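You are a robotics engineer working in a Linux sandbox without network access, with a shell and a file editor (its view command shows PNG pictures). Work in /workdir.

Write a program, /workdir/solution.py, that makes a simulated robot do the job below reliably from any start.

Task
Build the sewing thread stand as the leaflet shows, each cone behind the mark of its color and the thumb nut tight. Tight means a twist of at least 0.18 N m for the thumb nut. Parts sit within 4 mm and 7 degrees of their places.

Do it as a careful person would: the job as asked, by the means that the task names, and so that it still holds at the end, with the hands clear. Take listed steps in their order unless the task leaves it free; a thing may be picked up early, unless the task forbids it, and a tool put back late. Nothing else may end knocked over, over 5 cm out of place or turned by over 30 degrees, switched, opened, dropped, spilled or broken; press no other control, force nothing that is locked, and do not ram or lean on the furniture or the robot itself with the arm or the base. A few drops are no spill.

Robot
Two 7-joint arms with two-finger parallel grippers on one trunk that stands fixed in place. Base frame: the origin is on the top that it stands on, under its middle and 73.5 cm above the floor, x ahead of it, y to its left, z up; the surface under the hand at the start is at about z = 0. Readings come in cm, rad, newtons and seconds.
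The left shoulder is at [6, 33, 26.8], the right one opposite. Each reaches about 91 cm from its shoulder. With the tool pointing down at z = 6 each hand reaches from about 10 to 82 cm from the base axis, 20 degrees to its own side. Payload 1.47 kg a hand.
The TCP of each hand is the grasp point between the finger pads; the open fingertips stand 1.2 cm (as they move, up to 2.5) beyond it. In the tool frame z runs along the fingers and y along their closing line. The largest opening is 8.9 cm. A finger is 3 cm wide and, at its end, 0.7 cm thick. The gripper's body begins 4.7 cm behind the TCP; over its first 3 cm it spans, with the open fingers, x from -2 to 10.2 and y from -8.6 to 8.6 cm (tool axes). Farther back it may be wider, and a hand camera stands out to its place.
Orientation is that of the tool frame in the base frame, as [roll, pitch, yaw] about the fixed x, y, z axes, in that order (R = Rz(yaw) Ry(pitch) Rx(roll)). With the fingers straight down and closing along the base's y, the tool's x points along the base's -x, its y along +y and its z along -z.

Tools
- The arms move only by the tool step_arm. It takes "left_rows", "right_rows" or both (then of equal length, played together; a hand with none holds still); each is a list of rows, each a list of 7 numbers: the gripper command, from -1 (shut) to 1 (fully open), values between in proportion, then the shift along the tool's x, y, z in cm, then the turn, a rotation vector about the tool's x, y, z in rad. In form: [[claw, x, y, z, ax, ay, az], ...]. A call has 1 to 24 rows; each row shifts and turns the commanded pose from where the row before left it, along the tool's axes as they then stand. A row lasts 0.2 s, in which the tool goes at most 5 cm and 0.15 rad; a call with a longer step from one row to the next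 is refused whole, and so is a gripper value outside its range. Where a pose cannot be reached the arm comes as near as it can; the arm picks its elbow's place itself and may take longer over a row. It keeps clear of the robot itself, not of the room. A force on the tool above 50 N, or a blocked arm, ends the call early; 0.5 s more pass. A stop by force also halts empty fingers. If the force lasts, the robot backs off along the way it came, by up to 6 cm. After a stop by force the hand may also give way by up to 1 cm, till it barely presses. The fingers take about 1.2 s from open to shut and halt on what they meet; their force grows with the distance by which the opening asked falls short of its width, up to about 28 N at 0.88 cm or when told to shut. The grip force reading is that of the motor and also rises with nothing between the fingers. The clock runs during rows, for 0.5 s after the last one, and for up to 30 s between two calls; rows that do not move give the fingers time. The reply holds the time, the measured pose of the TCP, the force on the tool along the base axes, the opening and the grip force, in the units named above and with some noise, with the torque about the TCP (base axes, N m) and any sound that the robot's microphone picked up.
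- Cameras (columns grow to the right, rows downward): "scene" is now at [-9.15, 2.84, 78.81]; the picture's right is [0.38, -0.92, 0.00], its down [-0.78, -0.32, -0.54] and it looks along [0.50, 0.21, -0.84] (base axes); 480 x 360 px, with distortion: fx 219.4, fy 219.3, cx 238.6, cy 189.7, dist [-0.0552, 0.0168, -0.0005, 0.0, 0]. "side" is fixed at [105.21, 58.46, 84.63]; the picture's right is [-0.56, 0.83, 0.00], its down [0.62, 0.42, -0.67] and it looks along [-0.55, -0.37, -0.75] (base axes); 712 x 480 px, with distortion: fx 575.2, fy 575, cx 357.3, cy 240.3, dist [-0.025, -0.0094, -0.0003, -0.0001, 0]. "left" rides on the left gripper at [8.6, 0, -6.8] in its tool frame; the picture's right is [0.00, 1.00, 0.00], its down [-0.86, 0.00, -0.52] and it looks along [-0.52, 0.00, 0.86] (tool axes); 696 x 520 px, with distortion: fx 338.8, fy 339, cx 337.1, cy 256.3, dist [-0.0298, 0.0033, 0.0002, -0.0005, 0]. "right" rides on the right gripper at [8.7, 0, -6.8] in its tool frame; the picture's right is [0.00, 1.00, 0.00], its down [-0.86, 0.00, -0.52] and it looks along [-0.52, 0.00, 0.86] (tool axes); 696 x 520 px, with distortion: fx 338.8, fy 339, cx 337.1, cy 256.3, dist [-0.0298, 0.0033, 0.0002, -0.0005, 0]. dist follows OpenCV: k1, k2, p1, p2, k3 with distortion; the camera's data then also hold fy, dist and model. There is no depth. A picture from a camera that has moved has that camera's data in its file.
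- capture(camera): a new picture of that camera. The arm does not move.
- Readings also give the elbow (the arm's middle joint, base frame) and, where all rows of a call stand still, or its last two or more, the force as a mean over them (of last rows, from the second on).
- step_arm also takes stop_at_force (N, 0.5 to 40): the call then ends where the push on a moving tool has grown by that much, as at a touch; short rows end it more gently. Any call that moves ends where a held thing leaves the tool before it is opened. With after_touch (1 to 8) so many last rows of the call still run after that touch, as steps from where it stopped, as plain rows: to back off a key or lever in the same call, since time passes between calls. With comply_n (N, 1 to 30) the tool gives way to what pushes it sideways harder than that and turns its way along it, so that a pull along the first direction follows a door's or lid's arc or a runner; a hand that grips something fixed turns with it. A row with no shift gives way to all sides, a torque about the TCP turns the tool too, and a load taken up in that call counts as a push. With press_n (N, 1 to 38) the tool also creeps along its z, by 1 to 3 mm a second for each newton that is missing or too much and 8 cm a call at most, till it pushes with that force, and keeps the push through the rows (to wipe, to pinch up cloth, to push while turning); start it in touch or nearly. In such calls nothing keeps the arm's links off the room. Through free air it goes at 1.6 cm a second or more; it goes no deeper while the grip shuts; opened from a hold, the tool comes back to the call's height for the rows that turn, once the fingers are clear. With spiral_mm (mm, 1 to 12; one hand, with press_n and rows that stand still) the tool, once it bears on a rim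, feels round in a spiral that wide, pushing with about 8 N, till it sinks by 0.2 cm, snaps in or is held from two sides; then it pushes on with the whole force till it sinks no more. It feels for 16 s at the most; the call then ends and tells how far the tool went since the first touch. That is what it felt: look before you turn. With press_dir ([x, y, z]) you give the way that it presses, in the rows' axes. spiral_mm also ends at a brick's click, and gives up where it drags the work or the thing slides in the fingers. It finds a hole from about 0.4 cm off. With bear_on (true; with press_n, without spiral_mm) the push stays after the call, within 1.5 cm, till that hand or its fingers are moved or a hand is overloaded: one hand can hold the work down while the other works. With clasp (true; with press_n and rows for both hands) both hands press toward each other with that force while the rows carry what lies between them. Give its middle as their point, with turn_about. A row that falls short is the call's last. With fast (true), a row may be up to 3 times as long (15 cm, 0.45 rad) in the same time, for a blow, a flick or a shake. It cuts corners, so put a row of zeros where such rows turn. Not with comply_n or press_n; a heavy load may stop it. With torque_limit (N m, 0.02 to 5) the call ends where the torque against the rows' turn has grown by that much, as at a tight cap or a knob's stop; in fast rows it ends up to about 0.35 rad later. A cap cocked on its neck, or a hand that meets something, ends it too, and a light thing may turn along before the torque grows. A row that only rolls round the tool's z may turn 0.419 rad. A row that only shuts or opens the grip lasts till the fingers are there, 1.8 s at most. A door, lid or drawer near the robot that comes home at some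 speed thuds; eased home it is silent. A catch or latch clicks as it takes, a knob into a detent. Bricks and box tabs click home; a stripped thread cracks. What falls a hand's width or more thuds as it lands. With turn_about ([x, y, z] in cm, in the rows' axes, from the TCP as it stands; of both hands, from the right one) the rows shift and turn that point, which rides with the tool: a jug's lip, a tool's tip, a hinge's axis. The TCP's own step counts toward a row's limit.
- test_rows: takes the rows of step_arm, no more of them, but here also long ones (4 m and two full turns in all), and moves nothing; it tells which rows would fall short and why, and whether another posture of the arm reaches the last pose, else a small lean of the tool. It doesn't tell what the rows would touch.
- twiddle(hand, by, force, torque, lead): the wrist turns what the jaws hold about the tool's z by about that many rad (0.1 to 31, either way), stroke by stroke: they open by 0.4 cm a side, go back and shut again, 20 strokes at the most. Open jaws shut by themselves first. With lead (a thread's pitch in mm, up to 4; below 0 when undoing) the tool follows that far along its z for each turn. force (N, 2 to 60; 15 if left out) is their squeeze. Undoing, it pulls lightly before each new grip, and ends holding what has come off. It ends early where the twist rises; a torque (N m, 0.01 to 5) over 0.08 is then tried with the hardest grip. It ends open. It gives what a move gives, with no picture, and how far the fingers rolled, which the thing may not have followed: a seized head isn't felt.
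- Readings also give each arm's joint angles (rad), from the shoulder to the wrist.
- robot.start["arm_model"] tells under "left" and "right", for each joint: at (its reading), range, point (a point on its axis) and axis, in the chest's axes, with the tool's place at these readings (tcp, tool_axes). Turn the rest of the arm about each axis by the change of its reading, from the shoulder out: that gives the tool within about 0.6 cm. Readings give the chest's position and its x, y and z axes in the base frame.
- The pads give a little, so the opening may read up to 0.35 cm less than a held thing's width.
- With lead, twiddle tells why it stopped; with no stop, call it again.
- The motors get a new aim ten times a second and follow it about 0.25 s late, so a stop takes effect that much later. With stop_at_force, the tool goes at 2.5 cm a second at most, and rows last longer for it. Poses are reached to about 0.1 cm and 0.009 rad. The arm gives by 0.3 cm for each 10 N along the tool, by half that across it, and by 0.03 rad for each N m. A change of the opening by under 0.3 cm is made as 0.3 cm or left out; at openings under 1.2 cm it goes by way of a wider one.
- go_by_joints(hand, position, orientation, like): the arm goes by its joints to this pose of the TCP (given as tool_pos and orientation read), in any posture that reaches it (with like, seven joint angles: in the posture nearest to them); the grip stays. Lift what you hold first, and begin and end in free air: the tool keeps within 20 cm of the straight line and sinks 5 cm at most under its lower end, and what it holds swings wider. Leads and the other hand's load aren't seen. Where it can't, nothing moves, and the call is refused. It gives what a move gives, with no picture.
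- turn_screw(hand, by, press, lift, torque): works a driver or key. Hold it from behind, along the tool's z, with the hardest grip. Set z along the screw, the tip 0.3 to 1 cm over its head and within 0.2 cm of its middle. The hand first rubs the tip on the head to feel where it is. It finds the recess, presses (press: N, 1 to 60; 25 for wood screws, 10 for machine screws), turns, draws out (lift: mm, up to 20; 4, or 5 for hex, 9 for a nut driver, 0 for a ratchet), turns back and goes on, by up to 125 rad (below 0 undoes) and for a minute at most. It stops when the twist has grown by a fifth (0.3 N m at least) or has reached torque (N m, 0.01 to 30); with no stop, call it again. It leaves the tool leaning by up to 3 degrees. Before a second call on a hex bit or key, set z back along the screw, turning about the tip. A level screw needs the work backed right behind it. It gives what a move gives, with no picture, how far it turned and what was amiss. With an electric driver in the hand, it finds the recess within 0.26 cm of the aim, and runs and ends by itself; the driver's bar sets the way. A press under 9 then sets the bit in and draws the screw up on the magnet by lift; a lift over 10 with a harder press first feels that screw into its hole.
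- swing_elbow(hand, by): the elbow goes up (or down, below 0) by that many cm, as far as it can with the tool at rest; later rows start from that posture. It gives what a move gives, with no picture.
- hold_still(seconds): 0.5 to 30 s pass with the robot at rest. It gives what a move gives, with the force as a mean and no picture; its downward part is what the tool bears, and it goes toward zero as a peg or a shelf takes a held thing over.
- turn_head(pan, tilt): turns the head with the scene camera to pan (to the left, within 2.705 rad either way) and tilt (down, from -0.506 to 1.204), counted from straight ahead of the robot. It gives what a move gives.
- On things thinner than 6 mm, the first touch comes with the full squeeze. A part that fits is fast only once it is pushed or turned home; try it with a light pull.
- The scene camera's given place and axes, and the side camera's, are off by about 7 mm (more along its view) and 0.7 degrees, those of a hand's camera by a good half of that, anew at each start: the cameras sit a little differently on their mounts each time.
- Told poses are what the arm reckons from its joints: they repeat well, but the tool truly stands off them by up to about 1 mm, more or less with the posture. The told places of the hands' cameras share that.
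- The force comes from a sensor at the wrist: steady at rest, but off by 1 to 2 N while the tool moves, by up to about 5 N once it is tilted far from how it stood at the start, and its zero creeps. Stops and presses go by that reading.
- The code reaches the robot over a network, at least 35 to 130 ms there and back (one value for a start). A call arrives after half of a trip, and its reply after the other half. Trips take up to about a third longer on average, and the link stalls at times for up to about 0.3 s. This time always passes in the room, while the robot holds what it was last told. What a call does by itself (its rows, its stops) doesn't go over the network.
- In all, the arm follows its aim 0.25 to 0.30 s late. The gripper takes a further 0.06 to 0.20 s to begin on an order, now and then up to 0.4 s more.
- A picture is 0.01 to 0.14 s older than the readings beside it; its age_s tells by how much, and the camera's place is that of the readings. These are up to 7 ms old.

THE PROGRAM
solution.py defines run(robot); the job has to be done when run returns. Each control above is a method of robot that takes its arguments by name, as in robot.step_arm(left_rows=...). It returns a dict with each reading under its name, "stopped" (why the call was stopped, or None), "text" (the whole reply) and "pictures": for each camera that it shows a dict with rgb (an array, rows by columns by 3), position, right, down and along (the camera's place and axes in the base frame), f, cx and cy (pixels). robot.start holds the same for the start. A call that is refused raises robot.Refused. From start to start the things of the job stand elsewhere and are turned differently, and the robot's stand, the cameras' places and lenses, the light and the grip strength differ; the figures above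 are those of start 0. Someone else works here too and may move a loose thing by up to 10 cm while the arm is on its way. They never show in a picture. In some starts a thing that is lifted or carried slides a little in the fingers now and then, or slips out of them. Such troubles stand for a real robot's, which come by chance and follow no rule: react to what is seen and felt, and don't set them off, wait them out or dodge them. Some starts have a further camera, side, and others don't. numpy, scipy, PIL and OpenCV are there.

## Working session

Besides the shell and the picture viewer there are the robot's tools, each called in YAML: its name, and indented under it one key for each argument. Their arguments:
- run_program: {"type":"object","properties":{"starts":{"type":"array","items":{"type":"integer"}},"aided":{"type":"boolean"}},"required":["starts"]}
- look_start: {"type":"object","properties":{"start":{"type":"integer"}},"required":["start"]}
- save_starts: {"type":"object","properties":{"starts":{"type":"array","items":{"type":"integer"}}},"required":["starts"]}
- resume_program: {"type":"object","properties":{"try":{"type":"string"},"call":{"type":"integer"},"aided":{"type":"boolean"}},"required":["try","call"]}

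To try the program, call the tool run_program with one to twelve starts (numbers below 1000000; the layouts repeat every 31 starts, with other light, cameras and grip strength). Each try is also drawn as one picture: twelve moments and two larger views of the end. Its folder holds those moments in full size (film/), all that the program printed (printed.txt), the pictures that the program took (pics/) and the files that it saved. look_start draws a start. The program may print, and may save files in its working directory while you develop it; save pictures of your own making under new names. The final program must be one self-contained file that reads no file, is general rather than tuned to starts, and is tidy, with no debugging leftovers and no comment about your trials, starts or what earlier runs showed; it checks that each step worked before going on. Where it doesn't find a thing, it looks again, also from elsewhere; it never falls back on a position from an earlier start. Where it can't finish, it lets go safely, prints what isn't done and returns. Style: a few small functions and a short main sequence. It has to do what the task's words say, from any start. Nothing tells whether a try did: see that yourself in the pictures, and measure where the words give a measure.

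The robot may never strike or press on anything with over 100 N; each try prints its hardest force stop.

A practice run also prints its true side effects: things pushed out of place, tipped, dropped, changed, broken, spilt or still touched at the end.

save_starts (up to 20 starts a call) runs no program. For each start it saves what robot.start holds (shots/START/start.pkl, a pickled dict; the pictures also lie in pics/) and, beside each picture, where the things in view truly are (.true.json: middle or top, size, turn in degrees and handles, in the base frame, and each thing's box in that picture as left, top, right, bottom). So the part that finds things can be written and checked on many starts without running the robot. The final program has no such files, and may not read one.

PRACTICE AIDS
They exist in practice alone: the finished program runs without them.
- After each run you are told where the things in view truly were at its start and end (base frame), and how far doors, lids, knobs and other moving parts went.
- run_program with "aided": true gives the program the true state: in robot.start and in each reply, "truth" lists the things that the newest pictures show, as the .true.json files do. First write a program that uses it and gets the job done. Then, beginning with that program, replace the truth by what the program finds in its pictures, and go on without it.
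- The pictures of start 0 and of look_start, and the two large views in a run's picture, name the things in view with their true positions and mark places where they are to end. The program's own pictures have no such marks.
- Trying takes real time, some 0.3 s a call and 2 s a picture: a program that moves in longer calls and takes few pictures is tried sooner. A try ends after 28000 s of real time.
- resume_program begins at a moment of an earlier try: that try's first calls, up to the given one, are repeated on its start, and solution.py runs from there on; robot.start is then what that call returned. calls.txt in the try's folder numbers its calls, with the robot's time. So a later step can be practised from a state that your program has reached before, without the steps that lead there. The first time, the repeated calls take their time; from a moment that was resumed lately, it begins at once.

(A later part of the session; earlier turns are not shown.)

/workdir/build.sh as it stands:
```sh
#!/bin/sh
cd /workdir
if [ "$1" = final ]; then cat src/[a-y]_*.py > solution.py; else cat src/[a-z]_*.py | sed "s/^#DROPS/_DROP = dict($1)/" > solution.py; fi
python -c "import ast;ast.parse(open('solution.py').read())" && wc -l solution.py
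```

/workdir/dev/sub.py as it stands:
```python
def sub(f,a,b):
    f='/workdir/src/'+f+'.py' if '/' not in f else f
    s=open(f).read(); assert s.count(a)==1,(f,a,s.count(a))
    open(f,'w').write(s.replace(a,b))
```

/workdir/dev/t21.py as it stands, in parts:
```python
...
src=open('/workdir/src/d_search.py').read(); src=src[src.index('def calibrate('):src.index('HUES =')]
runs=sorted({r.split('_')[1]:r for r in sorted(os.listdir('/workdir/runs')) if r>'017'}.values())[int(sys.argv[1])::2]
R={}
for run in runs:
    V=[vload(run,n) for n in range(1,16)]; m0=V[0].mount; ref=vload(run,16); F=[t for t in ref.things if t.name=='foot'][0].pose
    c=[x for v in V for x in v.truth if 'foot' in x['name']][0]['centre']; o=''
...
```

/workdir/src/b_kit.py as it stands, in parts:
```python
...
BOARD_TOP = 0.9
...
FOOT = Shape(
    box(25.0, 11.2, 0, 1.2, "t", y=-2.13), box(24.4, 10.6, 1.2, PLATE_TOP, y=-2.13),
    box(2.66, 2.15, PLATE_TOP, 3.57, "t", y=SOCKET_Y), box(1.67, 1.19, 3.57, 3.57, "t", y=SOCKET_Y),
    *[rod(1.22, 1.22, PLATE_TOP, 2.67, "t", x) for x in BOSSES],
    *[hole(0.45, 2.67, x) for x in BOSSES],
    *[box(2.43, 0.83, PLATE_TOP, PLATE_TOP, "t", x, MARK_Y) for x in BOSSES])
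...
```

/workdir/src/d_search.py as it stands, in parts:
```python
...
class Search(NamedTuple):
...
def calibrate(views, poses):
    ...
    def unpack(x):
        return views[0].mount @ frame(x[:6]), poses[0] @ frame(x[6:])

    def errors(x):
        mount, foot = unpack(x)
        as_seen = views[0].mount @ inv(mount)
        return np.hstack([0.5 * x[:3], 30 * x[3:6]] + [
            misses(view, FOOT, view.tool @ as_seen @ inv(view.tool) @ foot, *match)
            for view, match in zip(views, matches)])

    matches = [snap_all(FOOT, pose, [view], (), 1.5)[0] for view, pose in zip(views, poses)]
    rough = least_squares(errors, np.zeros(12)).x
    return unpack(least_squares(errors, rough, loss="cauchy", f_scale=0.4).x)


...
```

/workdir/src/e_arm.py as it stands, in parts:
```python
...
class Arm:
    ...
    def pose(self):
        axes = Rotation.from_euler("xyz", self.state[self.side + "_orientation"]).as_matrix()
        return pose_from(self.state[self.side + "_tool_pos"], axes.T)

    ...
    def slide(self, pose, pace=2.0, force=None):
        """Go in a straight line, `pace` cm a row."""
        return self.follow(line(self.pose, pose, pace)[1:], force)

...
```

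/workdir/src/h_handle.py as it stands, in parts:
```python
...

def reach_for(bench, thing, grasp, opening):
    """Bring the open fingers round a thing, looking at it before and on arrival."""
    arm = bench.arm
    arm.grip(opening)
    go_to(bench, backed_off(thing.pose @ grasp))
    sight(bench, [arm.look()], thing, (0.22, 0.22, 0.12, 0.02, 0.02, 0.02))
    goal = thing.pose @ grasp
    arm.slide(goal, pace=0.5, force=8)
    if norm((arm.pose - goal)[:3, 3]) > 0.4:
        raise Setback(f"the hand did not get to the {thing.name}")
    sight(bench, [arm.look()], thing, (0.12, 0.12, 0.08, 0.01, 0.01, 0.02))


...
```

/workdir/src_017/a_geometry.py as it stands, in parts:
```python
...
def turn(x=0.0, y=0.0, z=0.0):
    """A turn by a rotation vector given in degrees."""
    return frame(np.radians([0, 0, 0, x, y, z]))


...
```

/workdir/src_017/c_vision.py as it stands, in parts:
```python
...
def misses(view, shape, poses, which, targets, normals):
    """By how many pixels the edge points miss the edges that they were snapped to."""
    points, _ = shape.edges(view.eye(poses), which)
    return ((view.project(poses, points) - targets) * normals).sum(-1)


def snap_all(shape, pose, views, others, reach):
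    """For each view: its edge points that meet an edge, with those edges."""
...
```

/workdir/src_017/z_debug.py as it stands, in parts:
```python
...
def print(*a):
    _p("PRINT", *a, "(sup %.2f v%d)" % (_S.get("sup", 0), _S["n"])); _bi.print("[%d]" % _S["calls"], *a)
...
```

```bash
cd /workdir; cat dev/t21.py; echo ------; cat dev/off.py; echo -----; cat src/z_debug.py; cat dev/lg.sh; cat dev/sub.py; df -h /workdir | tail -1
```

```text
# calibration with a prior on the foot's height
exec(open('/workdir/dev/off.py').read())
import types
src=open('/workdir/src/d_search.py').read(); src=src[src.index('def calibrate('):src.index('HUES =')]
runs=sorted({r.split('_')[1]:r for r in sorted(os.listdir('/workdir/runs')) if r>'017'}.values())[int(sys.argv[1])::2]
R={}
for run in runs:
    V=[vload(run,n) for n in range(1,16)]; m0=V[0].mount; ref=vload(run,16); F=[t for t in ref.things if t.name=='foot'][0].pose
    c=[x for v in V for x in v.truth if 'foot' in x['name']][0]['centre']; o=''
    for w in (0,3,8):
        exec(src.replace('[0.5 * x[:3], 30 * x[3:6]]','[0.5 * x[:3], 30 * x[3:6], np.full(20, %f * (foot[2, 3] - BOARD_TOP))]'%w))
        for v in V: v.mount=m0
        b=types.SimpleNamespace(arm=types.SimpleNamespace()); g=F@shift(0,0,0)
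        try:
            calibrate_on_foot(b,V[:9],locate(FOOT,V[:1],F,(1,1,1,.02,.02,.02))); e1=10*((b.foot.pose@shift(0,-2.07,1.8))[:3,3]-c)
            for v in V: v.mount=b.arm.mount
            calibrate_on_foot(b,V,b.foot.pose); e2=10*((b.foot.pose@shift(0,-2.07,1.8))[:3,3]-c)
        except Setback as e: o+=' '+str(e); continue
        o+=' | %4.1f %4.1f (xy %.1f)'%(e1[2],e2[2],norm(e2[:2])); R.setdefault(w,[]).append([e1[2],e2[2],norm(e2[:2])])
    print(run,o,flush=True)
for w in R: print(w,np.sqrt(np.mean(np.square(R[w]),0)))
------
import sys,glob,pickle,time,os
exec(''.join(open(f).read() for f in sorted(glob.glob('/workdir/src/[a-y]_*.py'))),globals())
np.set_printoptions(precision=2,suppress=True,linewidth=220)
def tool_of(st,h='left'):
    T=np.eye(4);T[:3,:3]=Rotation.from_euler('xyz',st[h+'_orientation']).as_matrix();T[:3,3]=st[h+'_tool_pos'];return T
def cam_of(p):
    T=np.eye(4);T[:3,:3]=Rotation.from_matrix(np.array([p['right'],p['down'],p['along']]).T).as_matrix();T[:3,3]=p['position'];return T
def load(f,mount=None):
    p=pickle.load(open(f,'rb'))
    if 'left_orientation' not in p['st']:
        m=frame([8.63,0,-6.75,-.4265,-.4243,1.5297]); t=shift(.01,.1,.03)@cam_of(p)@inv(m); return View(p,t,m if mount is None else mount,8.88)
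    t=tool_of(p['st'])
    return View(p,t,inv(t)@cam_of(p) if mount is None else mount,p['st']['left_finger_gap'])
def draw(v,things,k=1,others=True,crop=None):
    im=v.rgb.clip(0,255).astype(np.uint8)[:,:,::-1].copy(); o=np.zeros(2)
    if crop is not None:
        c=v.project(np.eye(4),np.array([crop[0]],float))[0]; r=crop[1]; o=np.rint(c-r)
        im=cv2.warpAffine(im,np.array([[1,0,-o[0]],[0,1,-o[1]]],float),(2*r,2*r))
    im=cv2.resize(im,None,fx=k,fy=k,interpolation=cv2.INTER_CUBIC)
    for t in things:
        w=v.visible_edges(t.shape,t.pose,[x for x in things if x is not t and x.name not in('board','leaflet')] if others else [])
        px,n=v.trace(t.shape,t.pose,w); c=v.closeness(t.shape,t.pose,w,1.5)>0
        for p,ok in zip(px,c): cv2.circle(im,tuple(np.rint(((p-o+.5)*k-.5)*16).astype(int)),16 if k>1.5 else 10,(0,255,0) if ok else (255,0,255),-1,cv2.LINE_AA,4)
    return im
sys.path.insert(0,'/workdir')
from mont import mont
SH=dict(table=TABLE,trunk=TRUNK,pillar=PILLAR,leaflet=LEAFLET,board=BOARD,foot=FOOT,**{k:SEARCHES[k].shape for k in KINDS})
def vload(run,n):
    d=pickle.load(open('/workdir/runs/%s/v%03d.pkl'%(run,n),'rb')); p=dict(d['p']); p['rgb']=cv2.imdecode(p['rgb'],1)
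    v=View(p,d['tool'],d['mount'],d['gap']); v.things=[Thing(a,SH[a],b,c) for a,b,c in d['things']]; v.truth=d['truth']; v.held=d['held']; v.n=n
    return v
-----


# ======== debug layer (dev builds only)
import pickle as _pk, time as _tm, builtins as _bi, traceback as _tb, re as _re
np.set_printoptions(precision=2, suppress=True, linewidth=200)
_log = open("log.txt", "w"); _S = {"n": 0, "truth": [], "calls": 0, "bench": None, "short": []}
def _p(*a):
    b = _S["bench"]; _bi.print("[%d %.0fs]" % (_S["calls"], b.arm.state["time_s"] if b else 0), *a, file=_log, flush=True)
def print(*a):
    _p("PRINT", *a, "(sup %.2f v%d)" % (_S.get("sup", 0), _S["n"])); _bi.print("[%d]" % _S["calls"], *a)
class _Rob:
    def __init__(s, r): s.r = r; s.start = r.start; s.Refused = r.Refused
    def __getattr__(s, k):
        def f(**kw):
            _S["calls"] += 1
            o = getattr(s.r, k)(**kw)
            if "truth" in o and k == "capture": _S["truth"] = o["truth"]
            ex = [l for l in o["text"].split("\n") if not _re.match(r"(time_s|left_|right_|chest|head|left joints|right joints)", l) and l.strip() and k != "capture" and not l.startswith("truth")]
            if o.get("stopped") or k == "twiddle" or any("sound" in l or "heard" in l for l in ex): _p("   ", k, "F", o.get("left_ft_force"), "gap", o.get("left_finger_gap"), "|".join(ex)[:400])
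            return o
        return f
def _true(t):
    key = {"cone": "mini", "board": "parts board"}.get(t.name, t.name); c = middle(t)
    if t.name == "foot": c = (t.pose @ shift(0, -2.07, 1.8))[:3, 3]
    T = [x for x in _S["truth"] if key in x["name"]]
    if not T: return ""
    x = min(T, key=lambda x: norm(c - x["centre"])); return "err(mm) %s tilt %.1f/%s" % (((c - x["centre"]) * 10).round(1), tilt_between(t.pose, np.eye(4)), x["tilt"])
_look = Arm.look
def _l(self):
    cap = {}
    global View
    V0 = View
    def V(p, *a): cap["p"] = p; return V0(p, *a)
    View = V
    try: v = _look(self)
    finally: View = V0
    _S["n"] += 1; v.n = _S["n"]; p = dict(cap["p"]); p["rgb"] = cv2.imencode(".png", p["rgb"])[1]
    b = _S["bench"]
    _pk.dump(dict(p=p, tool=v.tool, mount=v.mount, gap=self.gap, truth=_S["truth"], held=self.held and b.things.index(self.held), things=[(t.name, t.pose, t.colour) for t in b.things]), open("v%03d.pkl" % v.n, "wb"))
    return v
Arm.look = _l
def _wrap(name, after=None, before=None):
    f = globals()[name]
    def g(*a, **k):
        if before: before(*a, **k)
        t0 = _tm.process_time(); r = f(*a, **k)
        if after: after(r, *a, **k)
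        if _tm.process_time() - t0 > 15 and name in ("find", "plan_carry", "hunt"): _p("slow", name, _tm.process_time() - t0)
        return r
    globals()[name] = g
_sup = support
def support(*a, **k):
    _S["sup"] = _sup(*a, **k); return _S["sup"]
def _b(bench, view, thing, *a): _S["was"] = thing.pose
_wrap("check_place", lambda r, bench, step, views: _p("  place", step, [(middle(t).round(1).tolist(), _true(t)) for t in r]))
_wrap("sight", lambda r, bench, views, thing, *a: _p("  sight v%d" % views[0].n, thing.name, "sup %.2f" % _S["sup"], "moved", step_of(inv(_S["was"]) @ thing.pose) * [10, 10, 10, 57, 57, 57], _true(thing)), _b)
_wrap("follow_foot", lambda r, bench, views: _p("  foot v%d" % views[0].n, r, "sup %.2f" % _S["sup"], "moved", step_of(inv(_S["was"]) @ bench.foot.pose) * [10, 10, 10, 57, 57, 57], _true(bench.foot)), lambda bench, views: _S.update(was=bench.foot.pose))
_wrap("find", lambda r, name, count, views, known, *a: _p("  find", name, count, [(t.pose[:3, 3].round(1).tolist(), round(tilt_between(t.pose, np.eye(4))), round(_sup(t.shape, t.pose, views, known), 2)) for t in r]))
_wrap("calibrate_on_foot", lambda r, bench, views, g: _p("  calib", step_of(bench.arm.mount).round(3).tolist(), _true(bench.foot), np.array([_sup(FOOT, bench.foot.pose, [v]) for v in views])))
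_wrap("lower_to", lambda r, arm, *a: _p("  lower %.2f" % r, "F", arm.state[arm.side + "_ft_force"], "gap", arm.gap))
_wrap("centre_on", lambda r, arm, pose: _p("  centre", (pose - arm.held.pose)[:3, 3] * 10, _S["calls"] - _S["c0"]), lambda arm, pose: _S.update(c0=_S["calls"]))
_wrap("take", lambda r, bench, *a: _p("  taken gap", bench.arm.gap), lambda bench, t, p: _p("TAKE left", t.name, t.colour, t.pose[:3, 3], "grip %d open %.1f hand %.0f tilt %.0f lean %.0f head %.0f" % ([g is p.grip for g in KINDS[t.name].grips].index(True), p.opening, 180 - tilt_between(t.pose @ p.heading @ p.grasp, np.eye(4)), tilt_between(t.pose, np.eye(4)), np.degrees(np.arctan2(p.grasp[2, 0], -p.grasp[2, 2])), np.degrees(np.arctan2(*(t.pose @ p.heading @ p.grasp)[[1, 0], 0])))))
_wrap("hover_by", lambda r, bench, goal: _p("PUT", bench.arm.held.name, r[:3, 3], "tilt %.0f hand %.0f" % (tilt_between(r, np.eye(4)), 180 - tilt_between(bench.arm.pose, np.eye(4)))))
_wrap("hunt", lambda r, bench, name, views: _p("HUNT", name, "v%d" % views[0].n, [(middle(t).round(1).tolist(), _true(t)) for t in r]))
def _ff(r, name, views, *a):
    _p("   fallen", name, "v%d" % views[0].n, [(middle(t).round(1).tolist(), round(tilt_between(t.pose, np.eye(4))), round(float(q), 2)) for t, q in sorted(r, key=lambda f: -f[1])[:4]])
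_wrap("fit_fallen", _ff)
_wrap("check_loose", lambda r, bench, views: _p("  loose v%d" % views[0].n, " ".join("%s%s" % (t.name[0], middle(t).round().astype(int).tolist()) for t in bench.loose), "missing", [n for n in COUNTS if bench.missing(n)]))
_wrap("plan_carry", lambda r, arm, t, goal, o: r is None and _p("   no plan", t.name, middle(t), "depth", goal.depth))
_wrap("check_grip", lambda r, bench, view: _p("  grip v%d" % view.n, "sup %.2f" % _sup(bench.arm.held.shape, bench.arm.held.pose, [view], bench.around(bench.arm.held)), "moved", step_of(inv(_S["was"]) @ bench.arm.held.pose) * [10, 10, 10, 57, 57, 57], _true(bench.arm.held)), lambda bench, view: _S.update(was=bench.arm.held.pose))
_wrap("is_gone", lambda r, bench, step, views: r and _p("  GONE", step, _S["sup"]))
_ca = Arm.carry
def _c(self, start, joints):
    _ca(self, start, joints); e = step_of(inv(self.pose) @ self.forward(joints)[0])
    if norm(e[:3]) > .6 or np.abs(self.joints - joints).max() > .8: _p("   carry off", e, self.joints - joints, self.forward(self.joints)[1][3] - self.forward(joints)[1][3])
Arm.carry = _c
_sw = Arm.swing
def _s(self, pose, joints):
    try: _sw(self, pose, joints)
    except Setback as e: _p("   swing failed", pose[:3, 3], joints, e); raise
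    e = step_of(inv(self.pose) @ pose)
    if norm(e[:3]) > .3 or np.abs(self.joints - joints).max() > .25: _p("   swing off", e, self.joints - joints)
Arm.swing = _s
_DROP = {}
#DROPS
_R = {"rows": None, "n": {}}
_lc = lift_clear
def lift_clear(bench):
    name = bench.arm.held.name; rng = _R.setdefault("rng", np.random.default_rng(int(abs(bench.arm.robot.start["pictures"]["left"]["rgb"].astype(int).sum())) + _DROP.get("seed", 0)))
    _R["rows"] = None
    p, most = _DROP.get(name, (0, 0))
    if _R["n"].get(name, 0) < most and rng.random() < p: _R["rows"] = int(rng.integers(3, 36))
    return _lc(bench)
_fo = Arm.follow
def _f(self, poses, force=None):
    if not self.held or _R["rows"] is None: return _fo(self, poses, force)
    k = _R["rows"]
    if k >= len(poses): _R["rows"] -= len(poses); return _fo(self, poses, force)
    _R["rows"] = None; name = self.held.name; _R["n"][name] = _R["n"].get(name, 0) + 1
    if k > 20: _fo(self, poses[:k - 5], force); poses = poses[k - 5:]; k = 5
    poses = poses[:k + 2]; claws = [-1.0] * k + [float(min(1, 2 * (self.gap + 0.9) / FULL_GAP - 1))] * 2
    rows = [[c, *step_of(inv(a) @ b).tolist()] for c, a, b in zip(claws, [self.pose, *poses], poses)]
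    self.order("step_arm", left_rows=rows + [[claws[-1], 0, 0, 0, 0, 0, 0]] * 2)
    _bi.print("[%d] TEST DROP" % _S["calls"], name, self.held.pose[:3, 3].round(0)); _p("TEST DROP", name, self.held.pose[:3, 3])
    th = self.held; self.grip(0); self.held = None; raise Lost("test drop", th)
Arm.follow = _f
_B = Bench.__init__
def _bi_(self, robot): _B(self, robot); _S["bench"] = self
Bench.__init__ = _bi_
_run = run
def run(robot):
    try: _run(_Rob(robot))
    except Exception: _p(_tb.format_exc()); _bi.print(_tb.format_exc()[-600:])
    import resource; _p("END cpu %.0f" % _tm.process_time(), "mem", resource.getrusage(0).ru_maxrss // 1024)
#!/bin/sh
# lg.sh run from to
awk -v a=${2:-0} -v b=${3:-99999} '{n=substr($1,2)+0; if(n>=a&&n<=b) print}' runs/$1/log.txt | grep -v "force on the tool changed" | sed 's/np.float64//g; s/  */ /g' | cut -c1-${4:-170}
def sub(f,a,b):
    f='/workdir/src/'+f+'.py' if '/' not in f else f
    s=open(f).read(); assert s.count(a)==1,(f,a,s.count(a))
    open(f,'w').write(s.replace(a,b))
/dev/vda        252G  8.2G   73G  11% /
```

```bash
cd /workdir; cp -r src src_019; python - <<'E'
exec(open('/workdir/dev/sub.py').read())
sub('d_search','''    def errors(x):
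        mount, foot = unpack(x)
        as_seen = views[0].mount @ inv(mount)
        return np.hstack([0.5 * x[:3], 30 * x[3:6]] + [
            misses(view, FOOT, view.tool @ as_seen @ inv(view.tool) @ foot, *match)
            for view, match in zip(views, matches)])

    matches = [snap_all(FOOT, pose, [view], (), 1.5)[0] for view, pose in zip(views, poses)]
    rough = least_squares(errors, np.zeros(12)).x
    return unpack(least_squares(errors, rough, loss="cauchy", f_scale=0.4).x)
''','''    def errors(x, tolerance):
        mount, foot = unpack(x)
        as_seen = views[0].mount @ inv(mount)
        pixels = np.hstack([misses(view, FOOT, view.tool @ as_seen @ inv(view.tool) @ foot, *match)
                            for view, match in zip(views, matches)])
        softened = tolerance * np.sign(pixels) * np.sqrt(np.log1p((pixels / tolerance) ** 2))
        return np.r_[0.5 * x[:3], 30 * x[3:6], 25 * (foot[2, 3] - BOARD_TOP), softened]

    matches = [snap_all(FOOT, pose, [view], (), 1.5)[0] for view, pose in zip(views, poses)]
    rough = least_squares(errors, np.zeros(12), args=[50]).x
    return unpack(least_squares(errors, rough, args=[0.4]).x)
''')
s=open('dev/t21.py').read()
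s=s.replace("for w in (0,3,8):","for w in (0,12,25):").replace("""exec(src.replace('[0.5 * x[:3], 30 * x[3:6]]','[0.5 * x[:3], 30 * x[3:6], np.full(20, %f * (foot[2, 3] - BOARD_TOP))]'%w))""","exec(src.replace('25 * (foot','%f * (foot'%w))").replace("print(run,o,","print(run,c[2],o,")
open('dev/t21.py','w').write(s)
E
export OMP_NUM_THREADS=1; (timeout 560 python dev/t21.py 0 > /tmp/a0 2>&1 &) ; timeout 560 python dev/t21.py 1 > /tmp/a1 2>&1; sleep 15; cat /tmp/a0 /tmp/a1
```

```text
017_start40 2.7  | -0.9  0.0 (xy 0.9) | -0.5  0.0 (xy 0.9) | -0.2  0.0 (xy 0.9)
017_start43 2.7  |  0.3  0.9 (xy 1.1) |  0.1  0.9 (xy 1.1) |  0.0  0.9 (xy 1.1)
017_start45 2.7  | -0.3 -0.1 (xy 1.0) | -0.1 -0.1 (xy 1.0) | -0.1 -0.1 (xy 1.0)
018_start49 2.7  | -0.1 -0.3 (xy 1.1) | -0.1 -0.3 (xy 1.1) | -0.0 -0.3 (xy 1.1)
018_start52 2.7  | -1.0  0.4 (xy 1.1) | -0.5  0.4 (xy 1.1) | -0.2  0.5 (xy 1.1)
018_start56 2.7  |  0.2  0.1 (xy 0.6) |  0.1  0.1 (xy 0.6) |  0.1  0.1 (xy 0.6)
018_start60 2.6  | -3.4  0.3 (xy 0.5) | -1.3  0.4 (xy 0.5) |  0.2  0.4 (xy 0.5)
018_start67 2.7  | -2.4 -0.4 (xy 0.4) | -1.2 -0.4 (xy 0.4) | -0.4 -0.3 (xy 0.4)
019_start101 2.7  | -4.3 -2.8 (xy 1.9) | -2.3 -1.6 (xy 1.8) | -0.8 -0.6 (xy 1.7)
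019_start70 2.7  |  2.4 -0.3 (xy 1.5) |  1.5 -0.3 (xy 1.5) |  0.7 -0.2 (xy 1.5)
019_start73 2.6  |  1.3  0.2 (xy 0.3) |  1.2  0.2 (xy 0.3) |  1.1  0.3 (xy 0.3)
019_start78 2.7  |  0.5 -0.0 (xy 1.4) |  0.2 -0.0 (xy 1.4) |  0.1 -0.0 (xy 1.4)
019_start99 2.6  | -0.9  0.3 (xy 1.0) |  0.0  0.3 (xy 1.0) |  0.6  0.4 (xy 1.0)
0 [1.89 0.86 1.09]
12 [0.98 0.56 1.07]
25 [0.49 0.39 1.06]
017_start41 2.7  |  0.2 -0.5 (xy 0.7) |  0.1 -0.5 (xy 0.7) |  0.0 -0.6 (xy 0.7)
017_start44 2.7  | -0.4 -0.0 (xy 1.2) | -0.2 -0.0 (xy 1.2) | -0.1 -0.0 (xy 1.2)
017_start48 2.7  |  0.8  0.2 (xy 0.1) |  0.4  0.2 (xy 0.1) |  0.2  0.2 (xy 0.1)
018_start50 2.7  |  4.7 -0.3 (xy 1.1) |  1.9 -0.4 (xy 1.1) |  0.6 -0.3 (xy 1.1)
018_start54 2.7  |  3.3  0.8 (xy 0.7) |  1.5  0.8 (xy 0.7) |  0.5  0.7 (xy 0.7)
018_start58 2.7  | -2.4 -0.2 (xy 1.3) | -1.2 -0.2 (xy 1.3) | -0.4 -0.2 (xy 1.3)
018_start64 2.7  | -0.8  0.2 (xy 0.5) | -0.3  0.2 (xy 0.5) | -0.1  0.2 (xy 0.5)
019_start100 2.7  |  0.7 -0.2 (xy 0.8) |  0.4 -0.2 (xy 0.8) |  0.2 -0.2 (xy 0.8)
019_start104 2.6  | -1.0 -0.3 (xy 0.9) |  0.1 -0.3 (xy 0.9) |  0.7 -0.2 (xy 0.9)
019_start72 2.7  | -0.7 -0.4 (xy 1.0) | -0.4 -0.4 (xy 1.0) | -0.1 -0.4 (xy 1.0)
019_start77 2.6  |  1.9  0.2 (xy 1.2) |  1.4  0.2 (xy 1.2) |  1.1  0.3 (xy 1.2)
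019_start90 2.7  |  0.5 -0.0 (xy 0.9) |  0.3 -0.0 (xy 0.9) |  0.1 -0.0 (xy 0.9)
0 [1.97 0.35 0.92]
12 [0.9  0.34 0.92]
25 [0.47 0.33 0.92]
```

```bash
cd /workdir; python - <<'E'
exec(open('/workdir/dev/sub.py').read())
sub('h_handle','''def reach_for(bench, thing, grasp, opening):''','''def levelled(pose):
    """A bar's pose without a slight roll, which pictures show poorly and which it cannot have at rest."""
    roll = np.degrees(np.arctan(pose[2, 1] / pose[2, 2]))
    return pose @ turn(x=-roll) if abs(roll) < 7 else pose


def reach_for(bench, thing, grasp, opening):''')
sub('h_handle','''    goal = thing.pose @ grasp
    arm.slide(goal''','''    if thing.name == "guide":
        thing.pose = levelled(thing.pose)
    goal = thing.pose @ grasp
    arm.slide(goal''')
E
grep -n "guide" runs/019_start70/log.txt | head -40 | cut -c1-200; dev/lg.sh 019_start101 0 9999 170 | grep -A45 "TAKE left nut"
```

```text
6:[30 36s]   find guide 1 [([75.0, 22.5, 2.3], 2, np.float64(0.97))]
150:[318 613s] TAKE left guide  [75.06 22.48  2.06] grip 0 open 4.2 hand 10 tilt 2 lean 10 head -1
151:[324 620s]   sight v56 guide sup 0.98 moved [-0.32 -0.28  0.09  0.15 -0.14 -0.17] err(mm) [-0.7 -1.7 -0.3] tilt 2.6/0
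152:[327 626s]   sight v57 guide sup 0.87 moved [ 0.5  -0.35  0.28 -0.05  0.19  0.04] err(mm) [-0.2 -2.1 -0.1] tilt 2.5/0
154:[331 635s] PUT guide [49.28 15.38 15.78] tilt 0 hand 10
207:[391 698s]   sight v68 guide sup 1.00 moved [-0.18  0.96  0.14  0.62  0.46  0.13] err(mm) [ 0.2 -0.3  0.8] tilt 0.7/0
214:[406 730s]   sight v71 guide sup 0.85 moved [-0.75 -0.83 -0.46 -0.03  0.47  0.09] err(mm) [-0.6 -1.1  0.3] tilt 0.8/0
[405 804s] TAKE left nut [17.28 19.51 0.92] grip 0 open 4.8 hand 21 tilt 1 lean -20 head -60
[410 816s] sight v78 nut sup 0.97 moved [ 0.44 0.07 -0.13 0.06 -0.23 0. ] err(mm) [-1.7 0. 0.1] tilt 1.1/0
[413 822s] sight v79 nut sup 0.81 moved [ 0.23 0.89 0.56 -0.48 -0.03 0. ] err(mm) [-1.5 1. 0.7] tilt 0.6/0
[415 824s] taken gap 2.74
[417 833s] PUT nut [49.17 15.33 17.35] tilt 0 hand 21
[419 834s] grip v80 sup 0.77 moved [-0.03 -0.06 0.1 -0.01 -0.22 -0.01] err(mm) [-0.4 -0.6 1.3] tilt 0.8/1
[419 834s] sight v80 guide sup 0.95 moved [ 0.87 0.55 -0.07 -0.08 0.03 0.03] err(mm) [ 0.5 -0.4 1. ] tilt 1.1/0
[421 838s] centre [ 0.19 -0.14 -0.63] 2
[422 839s] centre [-0.03 -0.15 0.86] 1
[423 841s] lower 0.44 F [-0.4, 0.6, 0.1] gap 2.74
[426 843s] grip v81 sup 0.78 moved [ 0.04 -0.06 -0.01 -0.01 -0.15 -0. ] err(mm) [-0.4 -1.3 1.4] tilt 0.2/1
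[426 843s] sight v81 guide sup 0.89 moved [ 0.26 -0.45 0.33 0.12 -0.18 -0.09] err(mm) [ 0.7 -0.8 1.4] tilt 0.9/0
[429 846s] centre [-0.08 0.43 -0.12] 3
[430 848s] lower 0.47 F [-0.4, 0.5, 0.1] gap 2.74
[433 850s] grip v82 sup 0.77 moved [ 0.05 -0.04 0. -0.01 -0.1 -0. ] err(mm) [-0.9 -1.3 1.1] tilt 0.2/1
[433 850s] sight v82 guide sup 0.86 moved [-0.12 -0.11 0.09 0.05 -0.03 -0.03] err(mm) [ 0.6 -0.9 1.5] tilt 0.9/0
[434 852s] centre [ 0.02 -0.31 -0.93] 1
[435 854s] lower 0.43 F [-0.5, 0.6, 0.4] gap 2.74
[438 856s] grip v83 sup 0.77 moved [ 0.02 -0.02 0. -0.02 -0.06 -0. ] err(mm) [-0.3 -0.9 1.2] tilt 0.3/1
[438 856s] sight v83 guide sup 0.89 moved [ 0.03 0.43 0.03 0.04 -0.07 0.04] err(mm) [ 0.7 -0.5 1.5] tilt 0.8/0
[439 857s] centre [-0.14 -0.14 -0.13] 1
[440 859s] lower 0.45 F [-0.3, 0.6, 0.2] gap 2.74
[443 861s] grip v84 sup 0.77 moved [ 0.03 -0.01 0. -0.01 -0.04 -0. ] err(mm) [-0. -1.1 1.1] tilt 0.3/1
[443 861s] sight v84 guide sup 0.89 moved [ 0.12 0.01 -0.15 0.04 0.04 -0.02] err(mm) [ 0.8 -0.5 1.3] tilt 0.8/0
[445 863s] centre [ 0.05 -0.02 -0.64] 2
[446 865s] lower -0.01 F [-0.6, 0.7, 0.1] gap 2.74
[447 867s] lower 0.10 F [-0.3, 0.7, -0.3] gap 2.74
[451 874s] sight v85 nut sup 0.95 moved [-0.25 0.11 0.24 -0.25 0.15 0. ] err(mm) [ 0.4 -0.4 1.8] tilt 0.3/0
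[455 878s] sight v86 nut sup 0.79 moved [-0.72 0.26 0.25 -0.1 -0.04 -0. ] err(mm) [-0.3 -0.6 2. ] tilt 0.2/0
[458 884s] sight v87 nut sup 0.89 moved [-0.05 0.24 -0.31 -0.11 -0.2 -0. ] err(mm) [-0.5 -0.5 1.7] tilt 0.4/0
[460 885s] twiddle F [-0.3, 0.4, -0.3] gap 4.14 fingers rolled: 18.85|strokes: 7
[461 951s] twiddle F [-0.3, 0.5, -0.4] gap 4.14 fingers rolled: 15.708|strokes: 6
[462 1012s] twiddle F [-0.2, 0.4, -0.5] gap 4.14 fingers rolled: 3.316|strokes: 4|stopped: the twist at the wrist rose to the torque asked for
[470 1060s] sight v88 nut sup 0.70 moved [ 0.34 0.06 -7.73 -0.38 -0.02 -0. ] err(mm) [-0.3 -0.2 1. ] tilt 0.8/0
[479 1072s] foot v90 True sup 0.83 moved [ 0.71 0.74 0.24 0. -0.02 -0.27] err(mm) [-0.8 -1.2 0.8] tilt 0.1/0
[479 1072s] PRINT The thread stand is built and its thumb nut is tight. (sup 0.83 v92)
[479 1072s] END cpu 234 mem 536
```

```bash
cd /workdir; ./build.sh
```

```text
1881 solution.py
```

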